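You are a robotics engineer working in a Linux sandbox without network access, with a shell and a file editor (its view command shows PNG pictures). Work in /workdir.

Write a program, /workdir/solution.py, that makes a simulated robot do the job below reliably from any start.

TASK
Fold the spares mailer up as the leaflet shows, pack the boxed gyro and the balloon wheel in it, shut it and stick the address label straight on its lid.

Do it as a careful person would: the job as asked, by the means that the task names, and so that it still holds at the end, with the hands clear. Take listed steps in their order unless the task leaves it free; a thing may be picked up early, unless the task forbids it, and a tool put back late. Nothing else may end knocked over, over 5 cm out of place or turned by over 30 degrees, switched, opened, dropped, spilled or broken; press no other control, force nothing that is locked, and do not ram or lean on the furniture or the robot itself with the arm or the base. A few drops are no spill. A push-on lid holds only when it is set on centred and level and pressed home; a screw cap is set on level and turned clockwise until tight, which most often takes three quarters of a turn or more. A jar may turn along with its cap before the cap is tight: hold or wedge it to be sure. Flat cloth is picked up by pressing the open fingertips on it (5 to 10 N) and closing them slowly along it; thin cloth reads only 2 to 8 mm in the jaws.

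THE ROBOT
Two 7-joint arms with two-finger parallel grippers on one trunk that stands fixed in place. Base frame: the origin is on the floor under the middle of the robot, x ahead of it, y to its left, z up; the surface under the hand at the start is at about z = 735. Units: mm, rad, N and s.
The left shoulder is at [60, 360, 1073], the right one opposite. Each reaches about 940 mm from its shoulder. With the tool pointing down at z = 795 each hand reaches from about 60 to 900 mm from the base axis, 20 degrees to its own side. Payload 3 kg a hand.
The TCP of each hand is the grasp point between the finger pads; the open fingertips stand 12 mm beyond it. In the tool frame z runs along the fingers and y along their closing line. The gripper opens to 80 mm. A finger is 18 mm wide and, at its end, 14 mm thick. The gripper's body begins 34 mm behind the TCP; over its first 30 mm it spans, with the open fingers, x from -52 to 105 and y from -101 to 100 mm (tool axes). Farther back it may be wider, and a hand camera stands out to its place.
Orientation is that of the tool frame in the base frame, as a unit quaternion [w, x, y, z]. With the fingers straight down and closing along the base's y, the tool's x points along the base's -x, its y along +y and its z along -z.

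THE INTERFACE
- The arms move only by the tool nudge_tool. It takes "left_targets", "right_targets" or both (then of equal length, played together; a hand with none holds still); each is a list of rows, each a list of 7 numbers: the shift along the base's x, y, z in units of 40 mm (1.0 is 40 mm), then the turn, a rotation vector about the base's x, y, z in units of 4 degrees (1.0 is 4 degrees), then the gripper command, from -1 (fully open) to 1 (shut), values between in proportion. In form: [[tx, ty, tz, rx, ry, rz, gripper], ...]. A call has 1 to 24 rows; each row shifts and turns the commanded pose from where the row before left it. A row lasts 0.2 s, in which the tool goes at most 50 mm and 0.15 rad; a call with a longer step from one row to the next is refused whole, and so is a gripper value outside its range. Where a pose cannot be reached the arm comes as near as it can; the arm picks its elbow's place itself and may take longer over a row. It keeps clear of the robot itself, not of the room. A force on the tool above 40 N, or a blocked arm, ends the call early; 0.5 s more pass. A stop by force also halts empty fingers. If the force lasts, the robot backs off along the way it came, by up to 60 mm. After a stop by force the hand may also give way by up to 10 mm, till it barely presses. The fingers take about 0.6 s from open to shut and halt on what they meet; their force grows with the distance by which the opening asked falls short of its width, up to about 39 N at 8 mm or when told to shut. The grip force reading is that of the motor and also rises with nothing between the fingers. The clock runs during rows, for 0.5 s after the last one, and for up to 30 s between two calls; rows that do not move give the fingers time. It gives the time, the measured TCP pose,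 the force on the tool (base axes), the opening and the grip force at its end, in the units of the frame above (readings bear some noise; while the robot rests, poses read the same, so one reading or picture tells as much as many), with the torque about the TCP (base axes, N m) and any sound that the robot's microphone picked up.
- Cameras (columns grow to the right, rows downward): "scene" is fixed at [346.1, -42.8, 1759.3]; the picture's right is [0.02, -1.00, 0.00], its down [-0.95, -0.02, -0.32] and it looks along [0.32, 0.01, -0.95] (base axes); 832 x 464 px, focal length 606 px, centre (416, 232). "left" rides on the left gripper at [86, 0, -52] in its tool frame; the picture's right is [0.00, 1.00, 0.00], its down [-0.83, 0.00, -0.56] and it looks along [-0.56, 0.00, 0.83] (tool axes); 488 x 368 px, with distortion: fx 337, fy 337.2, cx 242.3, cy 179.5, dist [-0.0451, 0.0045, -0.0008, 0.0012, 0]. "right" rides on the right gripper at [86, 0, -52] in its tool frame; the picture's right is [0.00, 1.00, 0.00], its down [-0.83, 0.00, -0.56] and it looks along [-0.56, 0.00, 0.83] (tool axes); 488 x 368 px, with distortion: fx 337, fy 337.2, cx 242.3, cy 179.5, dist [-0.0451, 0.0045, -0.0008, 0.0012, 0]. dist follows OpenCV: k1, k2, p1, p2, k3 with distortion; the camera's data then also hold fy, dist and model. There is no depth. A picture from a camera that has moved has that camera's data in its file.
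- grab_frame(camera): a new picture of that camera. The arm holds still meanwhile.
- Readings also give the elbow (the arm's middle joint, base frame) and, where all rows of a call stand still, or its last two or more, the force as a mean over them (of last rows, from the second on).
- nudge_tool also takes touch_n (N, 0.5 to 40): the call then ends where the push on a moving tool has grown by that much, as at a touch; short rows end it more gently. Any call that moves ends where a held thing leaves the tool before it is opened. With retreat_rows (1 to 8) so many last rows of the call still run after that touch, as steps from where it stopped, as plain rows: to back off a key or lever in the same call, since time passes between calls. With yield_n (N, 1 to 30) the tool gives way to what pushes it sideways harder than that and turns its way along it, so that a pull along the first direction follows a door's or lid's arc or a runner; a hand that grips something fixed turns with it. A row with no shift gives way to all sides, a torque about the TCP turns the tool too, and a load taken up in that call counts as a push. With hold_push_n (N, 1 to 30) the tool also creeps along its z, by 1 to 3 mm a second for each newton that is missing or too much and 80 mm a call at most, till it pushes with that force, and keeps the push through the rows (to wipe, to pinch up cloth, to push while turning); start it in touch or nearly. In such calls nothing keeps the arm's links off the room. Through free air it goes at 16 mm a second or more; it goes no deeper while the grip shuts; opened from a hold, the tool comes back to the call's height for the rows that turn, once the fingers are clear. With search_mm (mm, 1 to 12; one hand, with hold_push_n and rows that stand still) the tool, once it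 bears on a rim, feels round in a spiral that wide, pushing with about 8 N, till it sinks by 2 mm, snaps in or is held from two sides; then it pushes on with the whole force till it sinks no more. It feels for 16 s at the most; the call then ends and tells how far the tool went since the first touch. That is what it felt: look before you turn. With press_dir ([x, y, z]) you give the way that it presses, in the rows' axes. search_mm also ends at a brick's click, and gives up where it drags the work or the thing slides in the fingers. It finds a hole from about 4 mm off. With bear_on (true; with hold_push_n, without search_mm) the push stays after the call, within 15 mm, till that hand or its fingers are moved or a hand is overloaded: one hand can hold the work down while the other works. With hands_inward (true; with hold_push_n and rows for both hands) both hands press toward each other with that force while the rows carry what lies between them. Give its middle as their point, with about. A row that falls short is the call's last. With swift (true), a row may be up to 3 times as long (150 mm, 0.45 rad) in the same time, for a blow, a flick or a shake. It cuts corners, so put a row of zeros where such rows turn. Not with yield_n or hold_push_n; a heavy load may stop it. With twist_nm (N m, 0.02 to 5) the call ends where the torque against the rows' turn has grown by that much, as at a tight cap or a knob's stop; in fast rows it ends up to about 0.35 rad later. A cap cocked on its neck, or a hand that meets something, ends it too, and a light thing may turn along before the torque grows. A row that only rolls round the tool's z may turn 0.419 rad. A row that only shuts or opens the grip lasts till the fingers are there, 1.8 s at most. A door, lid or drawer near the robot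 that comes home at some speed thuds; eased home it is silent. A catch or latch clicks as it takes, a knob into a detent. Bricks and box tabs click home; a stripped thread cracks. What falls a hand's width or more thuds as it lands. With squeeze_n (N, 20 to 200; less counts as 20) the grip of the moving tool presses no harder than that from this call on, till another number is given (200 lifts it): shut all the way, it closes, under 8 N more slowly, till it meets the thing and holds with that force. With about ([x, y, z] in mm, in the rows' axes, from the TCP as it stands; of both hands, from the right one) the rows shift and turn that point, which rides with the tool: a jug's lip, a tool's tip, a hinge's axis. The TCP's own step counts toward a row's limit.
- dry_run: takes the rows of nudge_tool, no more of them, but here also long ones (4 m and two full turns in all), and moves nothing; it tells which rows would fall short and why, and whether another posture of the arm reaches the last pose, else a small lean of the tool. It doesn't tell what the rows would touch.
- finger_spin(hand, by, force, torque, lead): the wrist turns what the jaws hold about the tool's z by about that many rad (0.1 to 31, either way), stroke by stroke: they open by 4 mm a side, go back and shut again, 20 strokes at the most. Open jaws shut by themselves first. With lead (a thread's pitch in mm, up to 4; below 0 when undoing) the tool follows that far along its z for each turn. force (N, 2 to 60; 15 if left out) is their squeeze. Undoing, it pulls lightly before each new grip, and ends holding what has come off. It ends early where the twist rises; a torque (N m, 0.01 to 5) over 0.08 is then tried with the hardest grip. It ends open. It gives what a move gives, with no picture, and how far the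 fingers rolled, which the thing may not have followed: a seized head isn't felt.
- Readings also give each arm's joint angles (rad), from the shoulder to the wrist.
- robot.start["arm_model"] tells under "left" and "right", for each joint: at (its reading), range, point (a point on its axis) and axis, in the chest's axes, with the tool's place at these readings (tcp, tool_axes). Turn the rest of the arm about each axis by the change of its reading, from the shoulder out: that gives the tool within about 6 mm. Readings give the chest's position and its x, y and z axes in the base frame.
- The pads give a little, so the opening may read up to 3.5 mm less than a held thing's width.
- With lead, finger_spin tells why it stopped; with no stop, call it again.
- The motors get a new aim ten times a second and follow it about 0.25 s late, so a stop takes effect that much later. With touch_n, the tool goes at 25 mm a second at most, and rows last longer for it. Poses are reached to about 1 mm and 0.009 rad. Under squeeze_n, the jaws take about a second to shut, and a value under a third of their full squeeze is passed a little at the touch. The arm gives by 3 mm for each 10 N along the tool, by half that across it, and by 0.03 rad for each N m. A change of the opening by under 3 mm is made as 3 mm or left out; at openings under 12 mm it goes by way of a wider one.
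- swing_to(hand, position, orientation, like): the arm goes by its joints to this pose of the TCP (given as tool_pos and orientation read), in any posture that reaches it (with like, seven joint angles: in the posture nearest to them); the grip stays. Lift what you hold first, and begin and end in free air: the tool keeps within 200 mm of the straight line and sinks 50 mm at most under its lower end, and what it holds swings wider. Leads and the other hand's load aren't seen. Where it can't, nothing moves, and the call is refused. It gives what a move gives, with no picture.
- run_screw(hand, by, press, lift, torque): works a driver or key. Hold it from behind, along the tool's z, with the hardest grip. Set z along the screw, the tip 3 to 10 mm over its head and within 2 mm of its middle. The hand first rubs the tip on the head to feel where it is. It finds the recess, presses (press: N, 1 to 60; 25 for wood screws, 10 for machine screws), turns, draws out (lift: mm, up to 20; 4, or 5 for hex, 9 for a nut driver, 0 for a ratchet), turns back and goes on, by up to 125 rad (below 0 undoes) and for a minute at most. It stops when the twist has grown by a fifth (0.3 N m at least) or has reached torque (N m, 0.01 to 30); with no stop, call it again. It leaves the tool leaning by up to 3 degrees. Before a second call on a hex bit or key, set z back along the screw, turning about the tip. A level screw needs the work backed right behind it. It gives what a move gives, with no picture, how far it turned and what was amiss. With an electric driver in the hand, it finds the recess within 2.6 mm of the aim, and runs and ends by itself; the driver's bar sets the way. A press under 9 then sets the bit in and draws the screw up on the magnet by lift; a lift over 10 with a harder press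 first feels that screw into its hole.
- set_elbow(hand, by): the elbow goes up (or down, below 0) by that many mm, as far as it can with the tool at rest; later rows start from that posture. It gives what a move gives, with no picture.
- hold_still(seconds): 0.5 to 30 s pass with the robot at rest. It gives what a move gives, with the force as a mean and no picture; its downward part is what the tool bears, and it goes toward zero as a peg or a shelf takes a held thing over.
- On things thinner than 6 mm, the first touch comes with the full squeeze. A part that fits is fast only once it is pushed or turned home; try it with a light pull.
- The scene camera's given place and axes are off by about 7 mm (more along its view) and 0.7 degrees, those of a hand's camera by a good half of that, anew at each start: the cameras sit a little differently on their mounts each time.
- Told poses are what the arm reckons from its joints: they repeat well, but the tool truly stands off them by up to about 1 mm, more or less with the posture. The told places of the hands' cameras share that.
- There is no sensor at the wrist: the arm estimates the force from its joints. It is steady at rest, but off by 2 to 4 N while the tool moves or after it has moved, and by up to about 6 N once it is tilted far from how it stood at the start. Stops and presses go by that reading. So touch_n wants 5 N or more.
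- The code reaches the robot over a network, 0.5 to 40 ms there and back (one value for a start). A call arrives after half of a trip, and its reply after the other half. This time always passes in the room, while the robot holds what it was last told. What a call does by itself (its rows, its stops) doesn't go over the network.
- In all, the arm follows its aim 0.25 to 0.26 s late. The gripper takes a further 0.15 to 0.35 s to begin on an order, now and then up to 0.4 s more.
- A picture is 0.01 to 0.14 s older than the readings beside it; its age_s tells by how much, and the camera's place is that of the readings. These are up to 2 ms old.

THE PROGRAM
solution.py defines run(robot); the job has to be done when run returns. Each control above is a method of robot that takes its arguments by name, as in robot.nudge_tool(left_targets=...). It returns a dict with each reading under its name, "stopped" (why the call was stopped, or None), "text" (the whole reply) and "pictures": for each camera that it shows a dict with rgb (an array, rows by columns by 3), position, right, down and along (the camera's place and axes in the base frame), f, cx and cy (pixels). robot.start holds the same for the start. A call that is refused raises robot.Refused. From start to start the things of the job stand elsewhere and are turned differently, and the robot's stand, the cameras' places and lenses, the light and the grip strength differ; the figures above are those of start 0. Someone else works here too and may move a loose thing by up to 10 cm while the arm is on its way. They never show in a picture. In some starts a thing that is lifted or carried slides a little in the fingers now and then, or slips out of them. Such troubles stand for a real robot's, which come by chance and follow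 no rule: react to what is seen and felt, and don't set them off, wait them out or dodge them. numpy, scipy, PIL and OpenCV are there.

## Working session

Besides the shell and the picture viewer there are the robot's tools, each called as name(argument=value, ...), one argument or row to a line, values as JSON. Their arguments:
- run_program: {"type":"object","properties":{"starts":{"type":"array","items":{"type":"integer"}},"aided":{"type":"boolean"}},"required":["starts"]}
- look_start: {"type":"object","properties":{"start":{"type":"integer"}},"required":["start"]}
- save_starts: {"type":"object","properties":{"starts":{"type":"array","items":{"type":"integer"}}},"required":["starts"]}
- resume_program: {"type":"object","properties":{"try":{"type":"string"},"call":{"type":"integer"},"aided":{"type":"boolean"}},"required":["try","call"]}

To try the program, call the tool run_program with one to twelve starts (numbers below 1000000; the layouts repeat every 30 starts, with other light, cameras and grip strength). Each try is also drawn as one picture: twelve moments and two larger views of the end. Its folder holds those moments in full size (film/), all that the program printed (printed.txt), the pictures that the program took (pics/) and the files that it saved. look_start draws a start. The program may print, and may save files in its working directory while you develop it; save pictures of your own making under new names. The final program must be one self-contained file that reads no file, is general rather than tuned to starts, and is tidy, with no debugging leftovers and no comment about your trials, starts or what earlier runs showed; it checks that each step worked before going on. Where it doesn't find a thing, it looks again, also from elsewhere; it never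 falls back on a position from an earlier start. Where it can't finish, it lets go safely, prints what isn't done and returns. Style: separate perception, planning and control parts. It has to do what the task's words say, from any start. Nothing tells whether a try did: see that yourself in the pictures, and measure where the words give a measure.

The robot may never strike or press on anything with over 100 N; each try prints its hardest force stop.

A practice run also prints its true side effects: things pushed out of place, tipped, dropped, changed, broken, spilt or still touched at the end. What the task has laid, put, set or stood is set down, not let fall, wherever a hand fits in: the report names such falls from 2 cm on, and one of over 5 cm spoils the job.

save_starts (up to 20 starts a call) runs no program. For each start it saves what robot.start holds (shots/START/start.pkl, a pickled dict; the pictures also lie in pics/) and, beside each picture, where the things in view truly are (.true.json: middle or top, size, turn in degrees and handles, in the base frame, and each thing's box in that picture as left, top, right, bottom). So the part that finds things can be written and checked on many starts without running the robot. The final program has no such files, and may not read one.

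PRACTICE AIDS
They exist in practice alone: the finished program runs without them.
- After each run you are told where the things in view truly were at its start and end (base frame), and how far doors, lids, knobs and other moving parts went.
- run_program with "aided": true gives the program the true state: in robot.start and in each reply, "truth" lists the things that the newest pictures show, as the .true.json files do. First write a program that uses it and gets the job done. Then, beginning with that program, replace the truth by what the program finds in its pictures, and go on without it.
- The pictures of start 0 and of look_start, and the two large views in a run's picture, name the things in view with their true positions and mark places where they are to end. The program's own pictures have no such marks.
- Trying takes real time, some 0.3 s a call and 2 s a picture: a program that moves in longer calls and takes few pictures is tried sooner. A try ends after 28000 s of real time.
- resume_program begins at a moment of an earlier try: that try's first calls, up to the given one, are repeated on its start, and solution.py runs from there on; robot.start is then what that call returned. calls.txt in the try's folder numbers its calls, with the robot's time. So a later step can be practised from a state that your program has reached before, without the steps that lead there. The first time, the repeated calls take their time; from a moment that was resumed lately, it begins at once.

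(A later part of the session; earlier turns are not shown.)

```bash
cd /workdir && cat src/b_percep.py; cat build.py; cat dev/lg.sh; ls dev; cat dev/hooks.py
```

```text
# ---------------------------------------------------------------- perception

class View:
    """One picture with its camera.

    The camera's mount corrects its told place: a shift and a turn in its own axes, then a shift
    and a tilt of its arm in the base's x and y.
    """

    def __init__(self, name, shot, mounts):
        self.name, self.mounts = name, mounts
        self.eye = np.array(shot["position"], float)
        told = np.column_stack([shot["right"], shot["down"], shot["along"]])
        self.axes = Rotation.from_matrix(told).as_matrix()
        self.focal = np.array([shot["f"], shot.get("fy", shot["f"])], float)
        self.centre = np.array([shot["cx"], shot["cy"]], float)
        self.dist = np.zeros(5) if shot.get("dist") is None else np.array(shot["dist"], float)
        rgb = np.asarray(shot["rgb"], np.float32)
        self.height, self.width = rgb.shape[:2]
        self.grey = rgb @ np.float32([0.3, 0.59, 0.11])
        red, green, blue = np.log(cv2.GaussianBlur(rgb, (0, 0), 0.7) + 6).transpose(2, 0, 1)
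        warm, bright = red - blue - 0.3, 0.6 * (green - math.log(120))
        self.tints = {"card": warm, "dark": -warm, "blue": -warm - 0.75, "yellow": warm + bright,
                      "white": 0.8 * (blue - math.log(150))}

    def frame(self):
        mount = self.mounts[self.name]
        turn = rot_x(mount[3]) @ rot_y(mount[4]) @ rot_z(mount[5])
        arm = Frame(self.eye + [mount[6], mount[7], 0], rot_x(mount[8]) @ rot_y(mount[9]) @ self.axes)
        return arm.moved(mount[:3], turn)

    def pixels(self, local):
        """Pixels of points given in the camera's own frame."""
        depth = np.maximum(local[..., 2], 1e-3)
        x, y = local[..., 0] / depth, local[..., 1] / depth
        k1, k2, p1, p2, k3 = self.dist
        r2 = np.minimum(x * x + y * y, 2.5)
        gain = 1 + r2 * (k1 + r2 * (k2 + r2 * k3))
        bent = np.stack([x * gain + 2 * p1 * x * y + p2 * (r2 + 2 * x * x),
                         y * gain + p1 * (r2 + 2 * y * y) + 2 * p2 * x * y], -1)
        return np.clip(self.centre + self.focal * bent, -1e4, 1e4)

    def project(self, points):
        return self.pixels(self.frame().local(points))

    def shows(self, pixels, margin=5):
        """Which pixels lie in the picture and, for a hand's camera, above its own fingers."""
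        bottom = self.height - margin if self.name == "scene" else 0.75 * self.height
        x, y = pixels[..., 0], pixels[..., 1]
        return (x > margin) & (x < self.width - margin) & (y > margin) & (y < bottom)

    @staticmethod
    def sample(image, pixels):
        grid = np.asarray(pixels, np.float32)
        return cv2.remap(image, grid[..., 0], grid[..., 1], cv2.INTER_LINEAR,
                         borderMode=cv2.BORDER_REPLICATE)


class Outline:
    """The points of a shape's edges that stand against the background in one view."""

    def __init__(self, shape, state, view):
        self.view = view
        frames, camera = shape.frames(state), view.frame()
        self.names = np.concatenate([[name] * len(slab.points) for name, slab in shape.slabs.items()])
        self.local = np.vstack([slab.points for slab in shape.slabs.values()])
        points = camera.local(self.points(frames))
        tangents = np.vstack([slab.tangents @ frames[name].axes.T
                              for name, slab in shape.slabs.items()]) @ camera.axes
        rays = points / np.linalg.norm(points, axis=1)[:, None]
        across = np.cross(rays, tangents)
        size = np.linalg.norm(across, axis=1)
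        across /= np.maximum(size, 1e-9)[:, None] * view.focal[0]

        def covered(offset):
            probes = (rays + offset * across) @ camera.axes.T
            return np.any([slab.crossed(frames[name].local(camera.origin), probes @ frames[name].axes)
                           for name, slab in shape.slabs.items()], 0)

        one, other = covered(0.05), covered(-0.05)
        across[one] *= -1
        pixels = view.pixels(points)
        keep = (one != other) & ~covered(2.5) & ~covered(5) & covered(-2.5)
        keep &= (size > 0.3) & (points[:, 2] > 40) & view.shows(pixels)
        along = (view.pixels(points + 0.1 * tangents) - pixels)[keep]
        normals = along[:, ::-1] * [1, -1] / np.linalg.norm(along, axis=1)[:, None]
        outward = (view.pixels(rays + across) - pixels)[keep]
        self.normals = normals * np.sign((normals * outward).sum(1))[:, None]
        self.names, self.local, self.pixels = self.names[keep], self.local[keep], pixels[keep]
        self.scale = view.focal[0] / points[keep, 2]

    def points(self, frames):
        points = np.zeros_like(self.local)
        for name, frame in frames.items():
            own = self.names == name
            points[own] = frame.point(self.local[own])
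        return points

    def measure(self, colour, reach):
        """How many pixels outward the true edge lies from each point; nan where none is seen."""
        if not len(self.pixels):
            return np.zeros(0)
        limit = np.clip(reach * self.scale, 2.5, 45)[:, None]
        steps = np.arange(-math.ceil(limit.max()) - 5, math.ceil(limit.max()) + 5.1, 0.5)
        line = self.pixels[:, None] + self.normals[:, None] * steps[:, None]
        beside = self.normals[:, None, ::-1] * [1, -1]
        tint, grey = (np.mean([self.view.sample(image, line + k * beside) for k in (-1, 0, 1)], 0)
                      for image in (self.view.tints[colour], self.view.grey))
        drop = np.mean([np.roll(tint, k, 1) - np.roll(tint, -k, 1) for k in (2, 4, 6)], 0)
        peak = (drop >= np.roll(drop, 1, 1)) & (drop >= np.roll(drop, -1, 1))
        valid = peak & (drop > 0.22) & (np.abs(steps) <= limit) & self.view.shows(line)
        best = np.argmax(valid * np.minimum(drop, 0.45) * np.exp(-(steps / limit) ** 2), 1)
        near = np.abs(steps - steps[best][:, None]) <= 2
        slope = np.roll(grey, 1, 1) - np.roll(grey, -1, 1)
        slope *= np.sign((slope * near).sum(1))[:, None]
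        sharp = (slope * near).max(1) > 5
        weight = np.where(sharp[:, None], slope, drop) * near
        weight = np.maximum(weight - 0.4 * weight.max(1)[:, None], 0)
        offset = (weight * steps).sum(1) / np.maximum(weight.sum(1), 1e-9)
        return np.where(valid.any(1), offset, np.nan)


class Fit:
    """A shape's state that lays its outline best onto the edges in some views.

    spread names what may change and by about how much; reach is how far off the edges may be;
    cameras names those whose mounts are calibrated along with it.
    """

    EDGE_PIXELS = 1.0
    MOUNT_SPREAD = np.array([5.0, 5.0, 6.0, 0.5, 0.5, 0.5, 0.4, 0.4, 0.15, 0.15])

    def __init__(self, shape, guess, spread, views, reach=12.0, cameras=()):
        self.shape, self.state, self.views = shape, dict(guess), views
        self.free, self.cameras = list(spread), cameras
        sigma = np.concatenate([list(spread.values())] + [self.MOUNT_SPREAD] * len(cameras))
        first = self._values()
        for span in [max(2.5, reach * 0.7 ** k) for k in range(int(3 * math.log(reach)) + 2)]:
            outlines = [Outline(shape, self.state, view) for view in views]
            offsets = np.concatenate([o.measure(shape.colour, span) for o in outlines])
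            scale = np.concatenate([np.maximum(0.7, 0.3 * span * o.scale) for o in outlines])
            seen = np.isfinite(offsets)
            slopes, values = self._slopes(outlines)[seen], self._values()
            step = np.zeros(len(values))
            for _ in range(6):
                weight = 1 / (1 + ((offsets[seen] - slopes @ step) / scale[seen]) ** 2) ** 2
                weighted = slopes.T * weight / (scale[seen] / 0.7 * self.EDGE_PIXELS) ** 2
                information = weighted @ slopes + np.diag(sigma ** -2.0)
                step = np.linalg.solve(information, weighted @ offsets[seen] + (first - values) / sigma ** 2)
            self._assign(values + step)
        self.error = dict(zip(self.free, np.sqrt(np.diag(np.linalg.inv(information)))))
        self.outlines = [Outline(shape, self.state, view) for view in views]
        self.offsets = np.concatenate([o.measure(shape.colour, 2.5) for o in self.outlines])
        self.names = np.concatenate([o.names for o in self.outlines])
        self.matched = np.abs(np.nan_to_num(self.offsets, nan=9.0)) < 1.5

    def support(self, *panels):
        """The share of the outline (of these panels) that the pictures bear out."""
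        own = np.isin(self.names, panels) if panels else np.ones(len(self.names), bool)
        return self.matched[own].sum() / max(own.sum(), 8)

    def _values(self):
        mounts = [self.views[0].mounts[name] for name in self.cameras]
        return np.concatenate([[self.state.get(key, 0.0) for key in self.free]] + mounts)

    def _assign(self, values):
        self.state.update(zip(self.free, values))
        for name, mount in zip(self.cameras, values[len(self.free):].reshape(-1, len(self.MOUNT_SPREAD))):
            self.views[0].mounts[name] = mount.copy()

    def _slopes(self, outlines):
        values, columns = self._values(), []
        for change in 0.01 * np.eye(len(values)):
            self._assign(values + change)
            frames = self.shape.frames(self.state)
            columns.append(np.concatenate([((o.view.project(o.points(frames)) - o.pixels) * o.normals).sum(1)
                                           for o in outlines]) / 0.01)
        self._assign(values)
        return np.array(columns).T


def edge_contrast(state, panel, views):
    """How clearly the pictures show the edges of one of the mailer's panels where this state puts them."""
    frames, slab = MAILER.frames(state), MAILER.slabs[panel]
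    points, tangents = frames[panel].point(slab.points), slab.tangents @ frames[panel].axes.T
    contrasts = []
    for view in views:
        eye, pixels = view.frame().origin, view.project(points)
        seen = view.shows(pixels, 8)
        for name, other in MAILER.slabs.items():
            start, rays = frames[name].local(eye), (points - eye) @ frames[name].axes
            seen &= ~other.crossed(start, rays, 0.97)
        along = view.project(points + tangents) - pixels
        normals = along[:, ::-1] * [1, -1] / np.maximum(np.linalg.norm(along, axis=1), 1e-6)[:, None]
        line = pixels[:, None] + normals[:, None] * np.arange(-2.0, 2.1)[:, None]
        contrasts += list(np.ptp(np.log(view.sample(view.grey, line) + 10), axis=1)[seen])
    return np.minimum(contrasts, 0.3).sum() / (len(contrasts) + 8)


def flap_angle(state, flap, views):
    return max(range(-32, 121, 4), key=lambda angle: edge_contrast({**state, flap: angle}, flap, views))


def stands_upright(state, wall, views):
    fit = Fit(MAILER, state, {"x": 2, "y": 2, "yaw": 1, wall: 20}, views, 20)
    return fit.state[wall] > 80 and fit.support(wall) > 0.3


def search(shape, views, area, z=0.0):
    """The state in which a flat-lying shape best matches its colour's patches, and how well (0 to 1).

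    area gives the least and the greatest x and y to try; z is how far above the board it lies.
    """
    corners = np.vstack([slab.corners for slab in shape.slabs.values()])
    radius = np.linalg.norm(corners, axis=1).max()
    cell = 2.0 if radius < 100 else 4.0
    half = math.ceil(radius / cell) + 8
    xs, ys = (np.arange(low - half * cell, high + half * cell, cell) for low, high in area)
    top = CARD_Z + z + max(slab.high for slab in shape.slabs.values())
    grid = np.stack(np.broadcast_arrays(xs[:, None], ys[None], top), -1)
    evidence, count = 0, 0
    for view in views:
        pixels = view.project(grid)
        shown = view.shows(pixels)
        evidence = evidence + shown * np.clip(view.sample(view.tints[shape.colour], pixels) / 0.2, -1, 1)
        count = count + shown
    evidence = np.float32(evidence / np.maximum(count, 1))
    best, state = -1.0, None
    for yaw in shape.turns:
        mask = np.zeros((2 * half + 1,) * 2, np.float32)
        for slab in shape.slabs.values():
            cells = (slab.corners @ rot_z(yaw)[:2, :2].T / cell + half)[:, ::-1]
            cv2.fillConvexPoly(mask, np.round(8 * cells).astype(np.int32), 1.0, shift=3)
        template = mask - cv2.GaussianBlur(mask, (0, 0), 4)
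        scores = cv2.matchTemplate(evidence, template, cv2.TM_CCORR) / np.abs(template).sum()
        _, score, _, (column, row) = cv2.minMaxLoc(scores)
        if score > best:
            best, state = score, {"x": xs[row + half], "y": ys[column + half], "z": z, "yaw": float(yaw)}
    return state, best


def find(shape, views, area, z=0.0):
    """The state of a thing that lies somewhere in the area, or None if the views don't show it."""
    state, score = search(shape, views, area, z)
    if score < (0.25 if shape in (MAILER, BOARD) else 0.45):
        return None
    fit = Fit(shape, state, {"x": 20, "y": 20, "yaw": 5 if len(shape.turns) > 1 else 0.1}, views, 8)
    return fit.state if fit.support() > 0.45 else None


def around(state, radius):
    return [(state[axis] - radius, state[axis] + radius) for axis in "xy"]


def apart(one, other):
    return math.hypot(one["x"] - other["x"], one["y"] - other["y"])
# usage: build.py final | dev [stop step] | resume RUNDIR step [stop step]
import sys,glob,pickle,base64
a=sys.argv[1:]; s=''.join(open(f).read() for f in sorted(glob.glob('/workdir/src/*.py')))
if a[0]!='final':
    s+=open('/workdir/dev/hooks.py').read(); stop=None; res='None'
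    if a[0]=='resume':
        d=glob.glob('/workdir/runs/'+a[1]+'/**/dev.pkl',recursive=True)[0]; S=pickle.load(open(d,'rb'))['states']; k=[n for n in S if a[2] in n][0]
        res='pickle.loads(base64.b64decode(%r))'%base64.b64encode(S[k]); print('resume',k,'call',pickle.loads(S[k])['n']); stop=a[3] if len(a)>3 else None
    elif len(a)>1: stop=a[1]
    s+='_STOP=%r\n_RESUME=%s\n'%(stop,res)
compile(s,'solution.py','exec'); open('/workdir/solution.py','w').write(s)
#!/bin/bash
# lg.sh RUN from-pattern [n lines]
grep -A${3:-60} -m1 "$2" /workdir/runs/$1/log.txt | grep -v "^[0-9]* t[0-9]* [a-z_]*:[0-9]* w [-0-9,]* y[-0-9]* t[0-9]*   |" | sed 's/gyro\[[^]]*\]//; s/wheel\[[^]]*\]//; s/  */ /g; s/lock_side_wall/lsw/; s/the commanded po.*//' | cut -c1-${4:-170}
cam.py
chk.py
hooks.py
ikscan.py
kin.py
lay.py
lg.sh
lib0.py
lib1.py
lib2.py
lib3.py
mock.py
model.py
mont.py
pt.py
run.py
rv.py
t1.py
t10.py
t11.py
t12.py
t13.py
t14.py
t15.py
t16.py
t17.py
t18.py
t19.py
t2.py
t20.py
t21.py
t22.py
t23.py
t24.py
t25.py
t26.py
t27.py
t3.py
t4.py
t5.py
t6.py
t7.py
t8.py
t9.py


# ---- dev hooks (practice only)
import pickle,base64,sys,traceback,time
np.set_printoptions(precision=1,suppress=True,linewidth=200)
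_SH={'front wall':'F','back wall':'B','lid':'lid','left front ear':'LFe','right front ear':'RFe','left back ear':'LBe','right back ear':'RBe','left outer wall':'Lo','left wall top':'Lt','left inner wall':'Li','right outer wall':'Ro','right wall top':'Rt','right inner wall':'Ri','left lid wing':'Lw','right lid wing':'Rw','tuck flap':'T'}
_D=dict(n=0,T={},log=[],pics=[],fits=[],states={},ang={},calls=[])
def _log(*a): _D['log'].append(' '.join(str(x) for x in a))
def _where():
    f=sys._getframe(2); out=[]
    while f:
        if isinstance(f.f_locals.get('self'),Job) and f.f_code.co_name!='<lambda>' and f.f_code.co_name[0] not in '<_': out.append('%s:%d'%(f.f_code.co_name,f.f_lineno-f.f_code.co_firstlineno))
        f=f.f_back
    return out[-1] if out else '-'
def _truth(r):
    for t in r.get('truth',[]): _D['T'][t['name']]=t
    return {t['name']:t for t in r.get('truth',[])}
def _start(r): return r.start if 'arm_model' in r.start else {**_RESUME['start'],**r.start}
class _Robot:
    def __init__(s,r): s.r=r; s.L={h:Linkage(_start(r),h) for h in HANDS}; s.start=_start(r); s.Refused=r.Refused; _truth(r.start)
    def __getattr__(s,n):
        def f(**k):
            r=getattr(s.r,n)(**k); _D['n']+=1; T=_truth(r)
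            if n=='grab_frame': r['pictures'][k['camera']]['n']=_D['n']; return r
            if 'clock' not in r: return r
            m=T.get('spares mailer'); ang={_SH.get(x[14:],x[14:]):t['now'] for x,t in sorted(T.items()) if 'now' in t}
            ch=' '.join('%s=%.0f'%(a,v) for a,v in ang.items() if abs(v-_D['ang'].get(a,0))>1.5)
            for a,v in ang.items():
                if abs(v-_D['ang'].get(a,0))>1.5: _D['ang'][a]=v
            it=' '.join('%s%s'%(x[-5:],[int(c) for c in T[x]['centre']]+[int(T[x]['yaw']+90),T[x]['tilt']]) for x in ('boxed gyro','balloon wheel','address label') if x in T and _D.get(x)!=(T[x]['centre'],T[x]['yaw']) and not _D.update({x:(T[x]['centre'],T[x]['yaw'])}))
            hs=[h for h in HANDS if h+'_targets' in k or k.get('hand')==h]
            _log('%d t%.0f %s %s'%(_D['n'],r['clock'],_where(),''.join(h[0] for h in hs) or 'w'),('%d,%d,%d y%g t%g'%(*m['centre'],m['yaw']+90,m['tilt'])) if m else '-',ch,it,'|',
                 ' '.join('%s%s w%.0f'%(h[0],str(np.round(r[h+'_wrist_force']).astype(int).tolist()).replace(' ',''),r[h+'_gripper_width'])+(' s%.0f'%s.L[h].forward(r[h+'_joint angles'])[1] if h in hs else '')+(' q6=%.2f'%r[h+'_joint angles'][5] if r[h+'_joint angles'][5]<0.35 else '') for h in HANDS),r.get('sound') or '',('STOP '+r['stopped'][:110]) if r['stopped'] else '')
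            _D['last']=r; _D['calls'].append(dict(n=_D['n'],name=n,args=k,where=_where(),stopped=r['stopped'],**{x:r[x] for x in r if x.startswith(('left_','right_'))}))
            return r
        return f
_vi=View.__init__
def _vinit(s,name,shot,mounts): _vi(s,name,shot,mounts); s.n=shot.get('n',0)
View.__init__=_vinit
_fi=Fit.__init__
def _finit(s,shape,guess,spread,views,reach=12.0,cameras=()):
    _fi(s,shape,guess,spread,views,reach,cameras)
    t=_D['T'].get({'mailer':'spares mailer'}.get(getattr(shape,'name',''),getattr(shape,'name','')))
    err=np.array([s.state['x']-t['centre'][0],s.state['y']-t['centre'][1],(s.state['yaw']-t['yaw'])%180-90]) if t and 'x' in s.state else None
    _log('   FIT',getattr(shape,'name',''),[v.n for v in views],'err',err,'sup %.2f n%d'%(s.support(),len(s.names)),' '.join('%s=%.1f(%.1f)'%(k,s.state[k],s.error[k]) for k in spread))
    _D['fits'].append(dict(n=_D['n'],shape=getattr(shape,'name',''),guess=dict(guess),spread=dict(spread),views=[(v.n,v.name) for v in views],reach=reach,state=dict(s.state),mounts={k:v.copy() for k,v in views[0].mounts.items()},truth=dict(_D['T'])))
Fit.__init__=_finit
_find=find
def find(shape,views,area,z=0.0):
    st,sc=search(shape,views,area,z); r=_find(shape,views,area,z); t=_D['T'].get(shape.name)
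    _log('   FIND',shape.name,[v.n for v in views],'score %.2f'%sc,'none' if r is None else '')
    if r is None and z==CARD and t and all(lo<c<hi for (lo,hi),c in zip(area,t['centre'])): _log('   MISSED IN BOX')
    return r
_fa=flap_angle
def flap_angle(state,flap,views):
    r=_fa(state,flap,views); _log('   FLAP',flap,r); return r
_steps=Job.steps
def _devsteps(job):
    out=[]; names=[n for n,_ in _steps(job)]
    first=names.index(_RESUME['step']) if _RESUME else 0
    if _RESUME:
        job.__dict__.update({k:(Frame(*v) if k=='station' and v else v) for k,v in _RESUME['job'].items()}); job.arms.aim={h:Pose(*p) for h,p in _RESUME['aim'].items()}
        _D['n']=_RESUME['n']; job.arms.reading=dict(job.arms.reading)
    for name,step in _steps(job)[first:]:
        def go(name=name,step=step):
            if name==_STOP: raise Trouble('dev stop')
            _log('==',name,'after call',_D['n'])
            _D['states'][name]=pickle.dumps(dict(step=name,n=_D['n'],start={k:job.arms.robot.start[k] for k in ('arm_model','chest position','chest axes')},aim={h:tuple(p) for h,p in job.arms.aim.items()},job={k:((v.origin,v.axes) if k=='station' and v else v) for k,v in job.__dict__.items() if k!='arms'}))
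            step()
        out.append((name,go))
    return out
Job.steps=_devsteps
_run=run
def run(robot):
    try: _run(_Robot(robot))
    except Exception: _log(traceback.format_exc()); print(traceback.format_exc()[-400:])
    r=_D.get('last')
    if r: _log('END',_D['ang'],[(r[h+'_elbow'],r[h+'_joint angles']) for h in HANDS])
    open('log.txt','w').write('\n'.join(_D['log'])+'\n'); pickle.dump(dict(fits=_D['fits'],states=_D['states'],calls=_D['calls']),open('dev.pkl','wb'))
```

```bash
cd /workdir && cat dev/t27.py; python3 dev/t27.py 065_start3 065_start19 065_start22 2>&1 | head -80; ls runs | tail -20
```

```text
# palm heights in wall presses
import pickle,sys,re,numpy as np
from scipy.spatial.transform import Rotation
for r in sys.argv[1:]:
    D=pickle.load(open(f'/workdir/runs/{r}/dev.pkl','rb')); L={}; A={}
    for l in open(f'/workdir/runs/{r}/log.txt'):
        m=re.match(r'(\d+) t',l)
        if m: A.update({k:int(v) for k,v in re.findall(r'(\w+)=(-?\d+) ',l.split('|')[0])}); L[int(m.group(1))]=dict(A)
    print(r)
    for c in D['calls']:
        if not c['where'].startswith('lock_side') or c['name']!='nudge_tool': continue
        for h in ('left','right'):
            F=c[h+'_wrist_force']
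            if h+'_targets' in c['args'] and c[h+'_gripper_width']>6 and F[2]>7:
                w,x,y,z=c[h+'_orientation']; Q=Rotation.from_quat([x,y,z,w]).as_matrix(); p=np.array(c[h+'_tool_pos'])+Q@(0,0,-34); a=L[c['n']]; k=h[0].upper()
                print('  %d %s z=%.1f F=%s M=%s w=%.0f tilt=%s t=%s i=%s'%(c['n'],h[0],p[2]-748.5,np.round(F).astype(int),np.round(c[h+'_moment'],1),c[h+'_gripper_width'],np.round(np.degrees(Q[:2,2]),1),a.get(k+'t'),a.get(k+'i')))
065_start3
  124 r z=60.5 F=[-2  0 15] M=[ 0.3 -0.1  0.1] w=26 tilt=[0.5 0.2] t=80 i=90
  125 r z=61.2 F=[ 0  1 17] M=[0.4 0.1 0. ] w=14 tilt=[0.3 0.5] t=71 i=103
  126 r z=61.1 F=[-2  0 28] M=[ 0.3 -0.   0.1] w=13 tilt=[0.5 0.3] t=71 i=103
  129 r z=62.5 F=[ 0 12 14] M=[ 0.6  0.  -0. ] w=37 tilt=[ 0.3 -6. ] t=71 i=107
  130 r z=62.5 F=[-2 17  8] M=[ 0.8  0.5 -0.2] w=38 tilt=[ -0.4 -17.4] t=81 i=100
  131 r z=59.1 F=[-4  6 24] M=[-0.   0.   0.2] w=36 tilt=[ 0.5 -0.9] t=91 i=88
  184 l z=62.7 F=[-4  0 12] M=[ 0.1 -0.2 -0.2] w=26 tilt=[ 0.5 -0. ] t=56 i=110
  185 l z=62.0 F=[-2  3 11] M=[ 0.2 -0.  -0.2] w=10 tilt=[0.5 0.2] t=66 i=112
  186 l z=61.7 F=[-6  6 19] M=[ 0.3 -0.  -0.2] w=11 tilt=[0.6 0.5] t=69 i=109
  191 l z=60.2 F=[-4 -5 18] M=[ 0.2 -0.1  0. ] w=36 tilt=[0.6 0.8] t=81 i=99
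  202 l z=60.5 F=[-4  1  8] M=[-0.  -0.4  0. ] w=26 tilt=[0.5 0.2] t=79 i=100
  203 l z=60.4 F=[-5  1  8] M=[-0.1 -0.5  0. ] w=10 tilt=[ 0.5 -0.1] t=79 i=100
  204 l z=60.2 F=[-5  1 15] M=[-0.1 -0.4  0. ] w=10 tilt=[ 0.6 -0.3] t=79 i=100
  209 l z=60.3 F=[-6 -2 14] M=[ 0.1 -0.3 -0.1] w=36 tilt=[0.5 0.7] t=79 i=100
  221 l z=60.6 F=[-4  1  9] M=[ 0.  -0.2 -0.1] w=26 tilt=[0.5 0.1] t=79 i=100
  222 l z=60.6 F=[-3 -2  9] M=[ 0.1 -0.2  0. ] w=10 tilt=[0.3 0.2] t=79 i=100
  223 l z=60.2 F=[-7  2 17] M=[ 0.  -0.3 -0. ] w=10 tilt=[ 0.6 -0. ] t=81 i=100
  228 l z=60.2 F=[-5 -2 15] M=[ 0.1 -0.3  0. ] w=36 tilt=[0.5 0.9] t=81 i=98
065_start19
  124 r z=60.5 F=[-1 -2 16] M=[-0.  -0.2 -0. ] w=26 tilt=[0.3 0.2] t=78 i=91
  125 r z=61.2 F=[-3 -4 18] M=[ 0.1  0.3 -0. ] w=12 tilt=[0.5 0.1] t=70 i=106
  126 r z=61.2 F=[-6 -7 30] M=[ 0.   0.3 -0.1] w=12 tilt=[0.5 0. ] t=70 i=106
  131 r z=59.1 F=[-5  3 21] M=[ 0.1 -0.2 -0. ] w=36 tilt=[ 0.5 -0.7] t=91 i=89
  186 l z=62.3 F=[-4 -2 12] M=[-0.  -0.2 -0. ] w=26 tilt=[ 0.6 -0.2] t=64 i=103
  187 l z=62.0 F=[-4  0 11] M=[ 0.1  0.  -0.1] w=10 tilt=[ 0.5 -0. ] t=69 i=110
  188 l z=61.9 F=[-7  1 21] M=[ 0.1 -0.1 -0.1] w=10 tilt=[ 0.8 -0.1] t=69 i=110
  191 l z=62.5 F=[ 0 -7  9] M=[-0.5 -0.1  0.1] w=37 tilt=[0.7 6.4] t=74 i=106
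  193 l z=60.7 F=[-4 -5 19] M=[-0.2  0.1 -0. ] w=36 tilt=[0.9 0.8] t=81 i=98
  206 l z=60.1 F=[-8  2 16] M=[-0.3 -0.2  0.1] w=10 tilt=[ 0.6 -0.3] t=86 i=95
  211 l z=60.2 F=[-5 -2 18] M=[-0.3  0.  -0.1] w=36 tilt=[0.7 0.8] t=86 i=95
  222 l z=60.4 F=[-5 -1 10] M=[-0.1 -0.2 -0. ] w=26 tilt=[ 0.6 -0.2] t=83 i=96
  223 l z=60.2 F=[-4 -2 10] M=[-0.2 -0.   0. ] w=11 tilt=[ 0.5 -0.3] t=83 i=96
  224 l z=59.8 F=[-7 -1 17] M=[-0.3 -0.1  0.1] w=11 tilt=[ 0.6 -0.3] t=87 i=94
  229 l z=60.1 F=[-6 -3 17] M=[-0.2 -0.3  0. ] w=36 tilt=[0.7 0.6] t=87 i=94
065_start22
  132 r z=61.2 F=[-1  2 14] M=[-0.1 -0.2  0.1] w=26 tilt=[0.3 0. ] t=74 i=92
  133 r z=61.7 F=[-4 -4 16] M=[ 0.2 -0.3  0.1] w=11 tilt=[0.3 0. ] t=70 i=109
  138 r z=62.8 F=[ 1 11 10] M=[ 0.  -0.1 -0. ] w=37 tilt=[ 0.5 -6.6] t=70 i=109
  140 r z=59.5 F=[-3  6 25] M=[-0.  -0.1  0.1] w=36 tilt=[ 0.5 -0.6] t=90 i=91
  196 l z=60.5 F=[-3  0 10] M=[-0.  0. -0.] w=26 tilt=[ 0.5 -0.1] t=77 i=92
  197 l z=61.1 F=[-6  1 11] M=[-0.2 -0.  -0.2] w=12 tilt=[ 0.5 -0.2] t=70 i=106
  198 l z=61.1 F=[-12   4  22] M=[ 0.   0.  -0.2] w=12 tilt=[0.5 0.2] t=70 i=106
  203 l z=59.0 F=[-6 -3 16] M=[ 0.1 -0.2 -0.1] w=36 tilt=[0.6 0.9] t=90 i=90
059_start4
059_start9
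060_start0
060_start19
060_start22
060_start3
061_start0
061_start19
061_start22
061_start3
062_start0
063_start0
063_start19
063_start22
063_start3
064_start0
065_start1
065_start19
065_start22
065_start3
```

```bash
cd /workdir && dev/lg.sh 065_start3 "== locking the left" 70 190
```

```text
== locking the left wall after call 172
173 t326 lsw:2 l 644,-221,748 y-1 t0 | l[1,-1,-1] w80 s20 r[-1,-2,14] w2 
174 t328 lsw:3 l 644,-221,748 y-1 t0 | l[1,0,0] w0 s15 r[-2,-1,15] w2 
175 t331 lsw:3 l 644,-221,748 y-1 t0 | l[-1,4,4] w0 s15 r[-1,-1,14] w2 
176 t335 lsw:3 l 644,-222,748 y-1 t0 Li=42 Lo=12 Lt=23 | l[1,2,-1] w0 s30 r[-2,-3,14] w2 
177 t337 lsw:3 l 644,-222,748 y-1 t0 Li=28 Lo=60 Lt=15 | l[1,0,0] w0 s29 r[-2,-2,14] w2 
178 t340 lsw:3 l 644,-222,748 y-1 t0 Lo=72 | l[0,1,0] w80 s28 r[-1,-2,14] w2 
179 t342 lsw:7 l 644,-222,748 y-1 t0 Li=59 Lo=90 Lt=37 | l[0,2,1] w56 s29 r[-1,-2,14] w2 
180 t344 lsw:7 l 645,-222,748 y-1 t0 LFe=93 Li=115 Lo=89 | l[2,1,2] w30 s20 r[-1,-1,14] w2 
181 t345 lsw:7 l 644,-222,748 y-1 t0 LBe=90 LFe=90 Li=130 Lo=90 Lt=32 | l[0,-2,-1] w20 s17 r[-1,-3,14] w2 
182 t347 lsw:7 l 645,-221,749 y-1 t0 Li=124 Lt=54 | l[0,1,0] w8 s17 r[0,-1,14] w2 
183 t348 lsw:8 l 645,-221,748 y-1 t0 Lt=43 | l[1,-1,0] w26 s16 r[0,-1,14] w2 
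184 t350 lsw:8 l 645,-221,748 y-1 t0 Li=110 Lt=56 | l[-4,0,12] w26 s16 r[1,0,13] w2 
185 t352 lsw:8 l 645,-221,748 y-1 t0 Li=112 Lt=66 | l[-2,3,11] w10 s16 r[0,0,13] w2 
186 t353 lsw:8 l 645,-221,748 y-1 t0 Li=109 Lt=69 | l[-6,6,19] w11 s16 r[1,-1,12] w2 
187 t355 lsw:8 l 645,-221,748 y-1 t0 Lt=58 | l[0,-2,1] w26 s16 r[0,-1,14] w2 
188 t356 lsw:8 l 645,-221,748 y-1 t0 Li=107 Lo=88 Lt=50 | l[1,-3,-1] w36 s22 r[-2,-4,16] w2 
189 t361 lsw:8 l 645,-220,748 y-1 t0 Li=109 Lo=90 Lt=72 | l[-1,-7,6] w37 s13 r[0,-1,13] w2 
190 t363 lsw:8 l 643,-215,748 y0 t0 | l[-2,-16,4] w38 s10 r[2,9,12] w2 
191 t366 lsw:8 l 643,-215,748 y0 t0 Li=99 Lt=81 | l[-4,-5,18] w36 s15 r[3,9,11] w2 
192 t368 lsw:9 l 644,-218,749 y0 t0 | l[2,-1,-1] w60 s14 r[1,4,13] w2 
193 t369 lsw:11 l 644,-219,749 y-1 t0 | l[1,-2,-1] w80 s17 r[1,3,12] w2 
196 t372 lsw:15 l 644,-219,749 y-1 t0 | l[0,0,0] w80 s23 r[1,2,14] w2 
197 t375 lsw:7 l 644,-219,749 y-1 t0 | l[0,-1,0] w55 s23 r[2,3,13] w2 
198 t377 lsw:7 l 644,-220,749 y-1 t0 | l[-1,-2,-1] w32 s13 r[0,0,14] w2 
199 t379 lsw:7 l 644,-221,749 y-1 t0 Li=100 Lt=79 | l[-1,-2,-1] w22 s10 r[-1,-1,14] w2 
200 t380 lsw:7 l 645,-221,749 y-1 t0 | l[0,-4,-1] w9 s10 r[-1,-2,14] w2 
201 t381 lsw:8 l 645,-221,749 y-1 t0 | l[-1,0,0] w26 s10 r[0,0,14] w2 
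202 t383 lsw:8 l 645,-221,748 y-1 t0 | l[-4,1,8] w26 s10 r[0,-2,14] w2 
203 t385 lsw:8 l 645,-221,748 y-1 t0 | l[-5,1,8] w10 s10 r[1,-2,13] w2 
204 t386 lsw:8 l 645,-221,748 y-1 t0 | l[-5,1,15] w10 s10 r[1,-2,13] w2 
205 t388 lsw:8 l 645,-221,748 y-1 t0 | l[1,-1,2] w26 s10 r[0,-2,14] w2 
206 t388 lsw:8 l 645,-221,748 y-1 t0 | l[1,-1,0] w36 s16 r[-1,-5,14] w2 
207 t394 lsw:8 l 644,-220,748 y-1 t0 | l[1,-9,5] w37 s7 r[0,-1,14] w2 
208 t396 lsw:8 l 643,-214,748 y0 t0 | l[-2,-18,1] w38 s3 r[1,10,11] w2 
209 t398 lsw:8 l 643,-214,748 y0 t0 | l[-6,-2,14] w36 s8 r[2,9,11] w2 
210 t400 lsw:9 l 644,-218,749 y0 t0 | l[1,0,-2] w60 s9 r[0,3,12] w2 
211 t401 lsw:11 l 644,-218,749 y0 t0 | l[1,-1,0] w80 s10 r[0,1,13] w2 
214 t404 lsw:15 l 644,-219,749 y-1 t0 | l[1,1,-2] w80 s17 r[1,3,12] w2 
215 t407 lsw:7 l 644,-219,749 y-1 t0 | l[-1,1,-1] w55 s18 r[0,3,13] w2 
216 t410 lsw:7 l 644,-220,749 y-1 t0 | l[0,1,-1] w32 s8 r[0,2,13] w2 
217 t411 lsw:7 l 644,-220,749 y-1 t0 | l[1,0,0] w22 s4 r[0,1,12] w2 
218 t412 lsw:7 l 645,-220,748 y-1 t0 | l[-2,-2,2] w9 s4 r[0,1,12] w2 
219 t412 lsw:8 r 645,-220,748 y-1 t0 | l[-1,-3,1] w9 r[-1,0,16] w2 s66 
220 t414 lsw:8 l 644,-220,748 y-1 t0 | l[0,0,0] w26 s4 r[-1,0,16] w2 
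221 t416 lsw:8 l 644,-220,748 y-1 t0 | l[-4,1,9] w26 s4 r[0,0,15] w2 
222 t417 lsw:8 l 644,-220,748 y-1 t0 | l[-3,-2,9] w10 s4 r[0,0,15] w2 
223 t418 lsw:8 l 644,-220,748 y-1 t0 Lt=81 | l[-7,2,17] w10 s4 r[0,0,14] w2 
224 t421 lsw:8 l 644,-220,748 y-1 t0 | l[0,-1,0] w26 s4 r[-1,0,15] w2 
225 t422 lsw:8 l 645,-220,748 y-1 t0 | l[-1,0,0] w36 s11 r[-1,-3,15] w2 
226 t427 lsw:8 l 644,-219,748 y0 t0 | l[0,-10,3] w37 s2 r[1,2,14] w2 
227 t429 lsw:8 l 643,-214,748 y0 t0 | l[-2,-19,0] w38 s-2 r[2,11,14] w2 
228 t432 lsw:8 l 643,-214,748 y0 t0 Li=98 | l[-5,-2,15] w36 s4 r[2,10,13] w2 
229 t433 lsw:9 l 644,-217,749 y0 t0 | l[0,0,-1] w60 s4 r[0,5,14] w2 
230 t434 lsw:11 l 644,-218,749 y0 t0 | l[1,-2,-1] w80 s7 r[0,3,14] w2 
233 t437 lsw:15 l 644,-218,749 y-1 t0 | l[2,1,0] w80 s13 r[1,4,15] w2 
234 t438 give_up:4 l 644,-218,749 y-1 t0 | l[2,1,0] w80 s13 r[-1,3,16] w2 
235 t440 give_up:5 l 644,-218,749 y-1 t0 | l[0,-1,-1] w80 s9 r[1,3,14] w2 
236 t442 give_up:4 r 635,-219,749 y-1 t0 | l[0,-1,-1] w80 r[0,0,-2] w22 s66 
237 t445 give_up:5 r 632,-223,851 y0 t4 | l[0,0,-1] w80 r[0,0,-1] w22 s66 
END {'B': 89.8, 'F': 90.4, 'lid': -22.9, 'LBe': 89.8, 'RBe': 89.7, 'Ro': 90.4, 'RFe': 89.6, 'Ri': 88.0, 'Rt': 91.3, 'LFe': 89.8, 'Li': 98.0, 'Lo': 90.1, 'Lt': 81.3} [([267.0, 269.1, 1308.9],
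```

```bash
cd /workdir && python3 dev/t27.py 061_start0 061_start3 061_start19 061_start22 062_start0 063_start0 063_start3 063_start19 063_start22 064_start0 2>&1 | head -90; grep -h -o "STOP .*" runs/06*/log.txt | cut -c1-100 | sed 's/[0-9]\+/N/g' | sort | uniq -c | sort -rn
```

```text
061_start0
061_start3
061_start19
  112 r z=61.2 F=[-1  4 11] M=[ 0.4 -0.   0. ] w=37 tilt=[ 0.5 -5.4] t=83 i=97
  114 r z=59.2 F=[-4  1 23] M=[-0.1 -0.  -0.1] w=36 tilt=[ 0.5 -0.6] t=91 i=89
  165 l z=62.7 F=[-2 -7 16] M=[-0.5 -0.2  0.1] w=37 tilt=[0.5 5.5] t=69 i=109
  166 l z=62.1 F=[ -1 -13   9] M=[-0.5 -0.2  0. ] w=37 tilt=[ 0.5 12.3] t=80 i=100
  167 l z=59.4 F=[-4 -8 25] M=[-0.2  0.  -0.1] w=36 tilt=[0.6 0.6] t=90 i=90
061_start22
  122 r z=61.1 F=[-2  7 12] M=[ 0.4 -0.2  0. ] w=37 tilt=[ 0.1 -5.8] t=90 i=90
  123 r z=61.0 F=[-1 14 10] M=[ 0.3 -0.1 -0. ] w=37 tilt=[  0.2 -13. ] t=90 i=90
  124 r z=59.5 F=[-5  4 25] M=[ 0.2 -0.3  0.1] w=36 tilt=[ 0.5 -0.6] t=90 i=88
  173 l z=62.3 F=[ -3 -12  12] M=[-0.4 -0.1 -0.1] w=37 tilt=[0.1 5.6] t=70 i=106
Traceback (most recent call last):
  File "/workdir/dev/t27.py", line 5, in <module>
    D=pickle.load(open(f'/workdir/runs/{r}/dev.pkl','rb')); L={}; A={}
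                  ~~~~^^^^^^^^^^^^^^^^^^^^^^^^^^^^^^^^^^^
FileNotFoundError: [Errno 2] No such file or directory: '/workdir/runs/062_start0/dev.pkl'
      6 STOP stopped in row N (right hand): the force on the tool passed its limit at N N (the readings are
      5 STOP stopped in row N (right hand): the held thing left the tool; the commanded pose is now the meas
      4 STOP stopped in row N (left hand): the held thing left the tool; the commanded pose is now the measu
      2 STOP stopped in row N (left hand): the force on the tool passed its limit at N N (the readings are 
      2 STOP stopped (left hand): the arm was blocked (forearm on something outside); the commanded pose is 
      1 STOP stopped in row N (right hand): the arm was blocked; the commanded pose is now the measured one
      1 STOP stopped (left hand): the arm was blocked; the commanded pose is now the measured one
```

```bash
cd /workdir && dev/lg.sh 065_start22 "== shutting" 60 200; echo; dev/lg.sh 064_start0 "== shutting" 32 200
```

```text
== shutting the lid after call 295
296 t524 shut_lid:2 l 521,-5,748 y4 t0 | l[-1,0,-1] w80 s0 r[0,0,3] w37 
299 t526 shut_lid:2 l 521,-5,748 y4 t0 | l[-2,0,-1] w80 s0 r[1,-1,2] w37 
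 FIT mailer [298, 301] err [ 0.2 1.7 -0.2] sup 0.84 n135 x=521.2(0.2) y=-3.3(0.2) yaw=3.8(0.1) lid=-3.8(3.0)
302 t531 shut_lid:4 l 521,-4,748 y4 t0 label[652, -354, 822, 1, 0] | l[0,0,-1] w70 s1 r[0,0,2] w37 
303 t534 shut_lid:4 l 521,-4,748 y4 t0 Lo=90 label[652, -355, 822, 1, 0] | l[-3,2,14] w70 s1 r[0,0,2] w37 
304 t535 shut_lid:5 r 521,-4,748 y4 t0 lid=3 | l[-2,2,13] w70 r[0,2,3] w36 s59 
305 t536 shut_lid:5 r 521,-4,748 y4 t0 lid=23 | l[-2,2,14] w70 r[1,2,4] w37 s56 
306 t538 shut_lid:5 r 521,-4,748 y4 t0 lid=42 T=112 | l[-3,2,14] w70 r[-1,-1,5] w37 s52 
307 t539 shut_lid:5 r 521,-4,748 y4 t0 lid=48 T=115 | l[-2,2,14] w70 r[-2,0,4] w38 s51 
308 t540 shut_lid:5 r 521,-4,748 y4 t0 lid=55 | l[0,1,12] w70 r[-4,0,6] w38 s51 
309 t541 shut_lid:5 r 522,-5,748 y4 t0 lid=61 | l[-1,2,12] w70 r[-2,2,1] w41 s51 
310 t542 shut_lid:5 r 522,-5,748 y4 t0 lid=63 | l[-1,2,12] w70 r[-2,-1,4] w40 s51 
311 t543 shut_lid:5 r 522,-5,748 y4 t0 lid=67 T=113 | l[-1,2,12] w70 r[-1,0,4] w40 s51 
312 t544 shut_lid:5 r 522,-5,748 y4 t0 T=67 | l[-1,2,12] w70 r[3,0,2] w70 s53 
313 t547 shut_lid:5 r 522,-5,748 y4 t0 lid=84 T=64 | l[-1,2,12] w70 r[0,0,3] w76 s56 
314 t548 shut_lid:5 r 522,-5,748 y4 t0 lid=86 T=48 | l[0,3,11] w70 r[-2,-4,16] w76 s56 
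315 t551 shut_lid:6 w 522,-5,748 y4 t0 T=45 | l[0,3,11] w70 r[-2,-3,15] w76 
316 t553 shut_lid:7 r 522,-5,748 y4 t0 lid=59 T=58 | l[-1,3,12] w70 r[-1,0,-1] w76 s56 
317 t555 shut_lid:8 l 522,-5,748 y4 t0 | l[0,-1,-2] w70 s0 r[0,0,-1] w76 
318 t558 shut_lid:10 lr 523,-8,748 y6 t0 | l[-1,0,0] w80 s0 r[-1,0,-1] w80 s53 
322 t561 shut_lid:10 lr 523,-8,748 y6 t0 | l[-1,0,0] w80 s0 r[0,1,-1] w80 s62 
 FIT mailer [320, 321, 324, 325] err [ 0.4 0.7 -0.3] sup 0.74 n275 x=523.4(0.1) y=-7.3(0.2) yaw=5.7(0.1) lid=91.0(5.0)
== peeling the label after call 325
326 t565 peel_label:6 l 523,-8,748 y6 t0 lid=50 T=60 | l[-1,0,-1] w80 s-0 r[0,1,-1] w80 
327 t566 peel_label:6 l 523,-8,748 y6 t0 | l[-1,0,0] w80 s-0 r[0,1,-1] w80 
328 t569 peel_label:7 l 523,-8,748 y6 t0 | l[-1,0,0] w80 s2 r[0,0,-1] w80 
329 t572 peel_label:9 r 523,-8,748 y6 t0 | l[0,0,0] w80 r[0,3,-2] w80 s46 
 FIT address label [331] err [-0. -0.7 -0.5] sup 1.00 n136 x=652.0(0.2) y=-355.7(0.1) yaw=0.5(0.3)
 FIND address label [331] score 0.46 
332 t576 peel_label:9 r 523,-8,748 y6 t0 | l[-1,0,0] w80 r[0,1,-1] w40 s65 
 FIT address label [335] err [ 0.6 -0.5 -0.3] sup 1.00 n108 x=652.6(0.1) y=-355.5(0.2) yaw=0.7(0.3)
 FIND address label [335] score 0.67 
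336 t580 peel_label:12 r 523,-8,748 y6 t0 | l[0,1,-1] w80 r[1,0,1] w40 s70 
 FIT address label [339] err [2.1 0.4 0.3] sup 0.56 n64 x=654.1(0.5) y=-354.6(0.4) yaw=1.3(0.8)
 FIND address label [339] score 0.68 
340 t584 peel_label:16 r 523,-8,748 y6 t0 | l[0,0,-1] w80 r[0,-1,0] w40 s70 
341 t585 peel_label:17 r 523,-8,748 y6 t0 label[656, -355, 833, 1, 0] | l[0,0,-1] w80 r[1,-1,5] w0 s70 STOP stopped in row 1 (right hand): the force on the tool passed its limit at 40 N (the readings 
342 t586 give_up:4 l 523,-8,748 y6 t0 | l[0,1,-1] w80 s2 r[1,-1,4] w0 
343 t587 give_up:5 l 523,-8,748 y6 t0 | l[-1,0,-1] w80 s2 r[2,-1,5] w0 
344 t588 give_up:4 r 523,-8,748 y6 t0 label[652, -355, 829, 1, 9] | l[-1,0,-1] w80 r[1,-1,0] w20 s70 
345 t590 give_up:5 r 523,-8,748 y6 t0 label[637, -355, 959, 1, 50] | l[-1,1,-1] w80 r[0,1,0] w20 s66 
END {'B': 91.3, 'F': 90.5, 'lid': 49.5, 'LBe': 89.5, 'RBe': 89.8, 'Ro': 88.8, 'RFe': 89.5, 'Ri': 90.7, 'Rt': 88.2, 'LFe': 89.4, 'Li': 90.4, 'Lo': 90.4, 'Lt': 88.5, 'T': 59.7, 'Lw': 103.5, 'Rw': 101.5}

== shutting the lid after call 277
278 t484 shut_lid:2 l 592,0,748 y3 t0 | l[0,0,1] w80 s-4 r[-1,-1,4] w36 
281 t486 shut_lid:2 l 592,1,748 y3 t0 | l[0,0,1] w80 s-5 r[-1,0,4] w36 
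 FIT mailer [280, 283] err [ 1.1 1.9 -0.4] sup 0.86 n139 x=593.1(0.2) y=2.9(0.2) yaw=2.6(0.1) lid=-1.7(1.6)
284 t491 shut_lid:4 l 592,1,748 y3 t0 | l[1,0,0] w70 s-2 r[-1,0,4] w36 
285 t494 shut_lid:4 l 592,1,748 y3 t0 Lo=90 | l[-3,2,14] w70 s-2 r[-1,0,4] w36 
286 t495 shut_lid:5 r 592,1,748 y3 t0 lid=3 | l[-2,3,14] w70 r[0,-1,3] w36 s57 
287 t496 shut_lid:5 r 592,1,748 y3 t0 lid=23 label[708, -350, 822, 0, 0] | l[-3,2,14] w70 r[-1,2,4] w37 s53 
288 t498 shut_lid:5 r 592,0,748 y3 t0 lid=41 T=112 | l[-2,3,15] w70 r[-3,-1,5] w37 s49 
289 t499 shut_lid:5 r 592,0,748 y3 t0 lid=48 T=115 | l[-2,2,14] w70 r[-3,0,4] w39 s48 
290 t501 shut_lid:5 r 593,0,748 y3 t0 lid=52 | l[0,2,13] w70 r[-2,-1,4] w42 s49 
291 t502 shut_lid:5 r 593,0,748 y3 t0 lid=58 | l[3,1,2] w70 r[-2,-1,4] w41 s48 STOP stopped in row 1 (right hand): the held thing left the tool; 
292 t504 shut_lid:5 l 593,0,748 y3 t0 | l[-4,6,18] w70 s-2 r[0,-1,3] w41 
293 t505 shut_lid:5 r 593,0,748 y3 t0 | l[-2,5,17] w70 r[-4,-2,6] w41 s48 
294 t505 shut_lid:5 r 593,0,748 y3 t0 lid=63 | l[-3,5,18] w70 r[-3,-3,4] w41 s48 
295 t507 shut_lid:5 r 594,0,748 y3 t0 lid=67 T=112 | l[1,1,3] w70 r[-1,-2,2] w40 s47 STOP stopped in row 1 (right hand): the held thing left the tool; 
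296 t508 shut_lid:5 l 594,0,748 y3 t0 | l[-4,3,18] w70 s-1 r[-1,0,3] w40 
297 t509 shut_lid:5 r 594,0,748 y3 t0 | l[-6,4,20] w70 r[-3,0,5] w40 s48 
298 t510 shut_lid:5 r 594,0,748 y3 t0 F=89 T=104 | l[-3,4,19] w70 r[2,-2,3] w70 s49 
299 t512 shut_lid:5 r 594,0,748 y3 t0 lid=84 T=95 | l[-2,4,18] w70 r[0,-1,2] w76 s53 
300 t514 shut_lid:5 r 594,-1,748 y3 t0 lid=91 T=88 | l[-1,4,18] w70 r[0,-1,4] w76 s53 
302 t519 shut_lid:7 r 594,-1,748 y3 t0 | l[-1,4,17] w70 r[-1,0,1] w76 s54 
303 t521 shut_lid:8 l 594,-1,748 y3 t0 | l[0,0,1] w70 s-2 r[-1,0,1] w76 
304 t523 shut_lid:10 lr 594,-1,748 y3 t0 | l[-1,1,0] w80 s-4 r[-1,-1,0] w80 s55 
308 t527 shut_lid:10 lr 594,-1,748 y3 t0 | l[-1,0,0] w80 s-4 r[-1,-1,1] w80 s46 
 FIT mailer [306, 307, 310, 311] err [ 1.5 -0.3 -0.3] sup 0.70 n271 x=595.5(0.1) y=-1.3(0.2) yaw=2.7(0.1) lid=91.0(5.0)
== peeling the label after call 311
312 t530 peel_label:2 r 594,-1,748 y3 t0 | l[-1,-1,0] w80 r[-1,1,0] w80 s41 
```

```bash
cd /workdir && cat dev/rv.py; sed -n 1,40p dev/t26.py; ls runs/065_start22/pics | tail -12; ls runs/064_start0/pics | tail -40 | tr '\n' ' '
```

```text
# views and fits of a run
from pt import *
import pickle
def load_run(name):
    D=pickle.load(open(f'/workdir/runs/{name}/dev.pkl','rb'))
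    P=[p for p in sorted(glob.glob(f'/workdir/runs/{name}/pics/*.png')) if '/000_' not in p]
    return D,P
def shot_calls(D):
    used={c['n'] for c in D['calls']}; first=min(used)
    return [n for n in range(first,max(used)+5) if n not in used]
def views_of(D,P,fit):
    S=shot_calls(D); m={k:v.copy() for k,v in fit['mounts'].items()}
    pngs=[P[S.index(n)] for n,_ in fit['views']]
    return [view(p,m) for p in pngs],pngs
def paint(v,png,e,f):
    im=cv2.imread(png); 
    for st,col in ((e,(0,255,0)),(f,(0,0,255))):
        cv2.drawContours(im,cv2.findContours(silhouette(MAILER,st,v),cv2.RETR_LIST,cv2.CHAIN_APPROX_NONE)[0],-1,col,1)
    return im
from rv import *
D=pickle.load(open('/workdir/runs/064_start0/dev.pkl','rb')); m=D['fits'][-1]['mounts']; box=[f for f in D['fits'] if f['shape']=='mailer'][-1]['state']
P='/workdir/runs/064_start0/pics/%s.png'
F=Frame.of(box); ims=[]
tips=F.moved((-10,-20,150),rot_y(45))
for g in ((0,0,0),(6,0,0),(0,7,0),(0,0,8),(-6,-6,-8)):
  f=Fit(HeldLabel(tips),dict(along=g[0],across=g[1],turn=g[2],droop=6),dict(along=8,across=8,turn=8,droop=5),[view(P%'380_left',m)],20); print({k:round(v,1) for k,v in f.state.items()},{k:round(v,1) for k,v in f.error.items()},f.support())
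ims+=overlay(f,[P%'380_left'])
x,y,_=F.point((0,-20,0))
for p in ('397_left','413_left'):
    f=Fit(LABEL,dict(x=x,y=y,yaw=box['yaw'],z=58),dict(x=10,y=10,yaw=8),[view(P%p,m)],20); print(f.state,f.support(),F.local(Frame.of(f.state).origin),f.state['yaw']-box['yaw']); ims+=overlay(f,[P%p])
    v=[view(P%p,m)]; g=Fit(MAILER,box,dict(x=8,y=8,yaw=3),v,6); print('  box',g.state['x'],g.state['y'],g.state['yaw'],g.support(), search(LABEL,v,around(box,60),58))
for p in ('358_right','361_right','364_right','370_right','376_right'):
    v=[view(P%p,m)]; print(p,search(LABEL,v,around(dict(x=708,y=-350),100),LABEL_Z)); f=Fit(LABEL,dict(x=708,y=-350,yaw=0,z=LABEL_Z),dict(x=10,y=10,yaw=8),v,8); print('  ',f.state,f.support()); ims+=overlay(f,[P%p])
sheet(ims,4)
365_right.json
365_right.png
368_left.json
368_left.png
369_right.json
369_right.png
376_right.json
376_right.png
380_right.json
380_right.png
384_right.json
384_right.png
283_left.json 283_left.png 284_right.json 284_right.png 308_right.json 308_right.png 319_left.json 319_left.png 322_left.json 322_left.png 325_left.json 325_left.png 350_left.json 350_left.png 351_right.json 351_right.png 354_left.json 354_left.png 355_right.json 355_right.png 358_right.json 358_right.png 361_right.json 361_right.png 364_right.json 364_right.png 370_right.json 370_right.png 376_right.json 376_right.png 380_left.json 380_left.png 385_left.json 385_left.png 397_left.json 397_left.png 413_left.json 413_left.png 416_left.json 416_left.png 
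```

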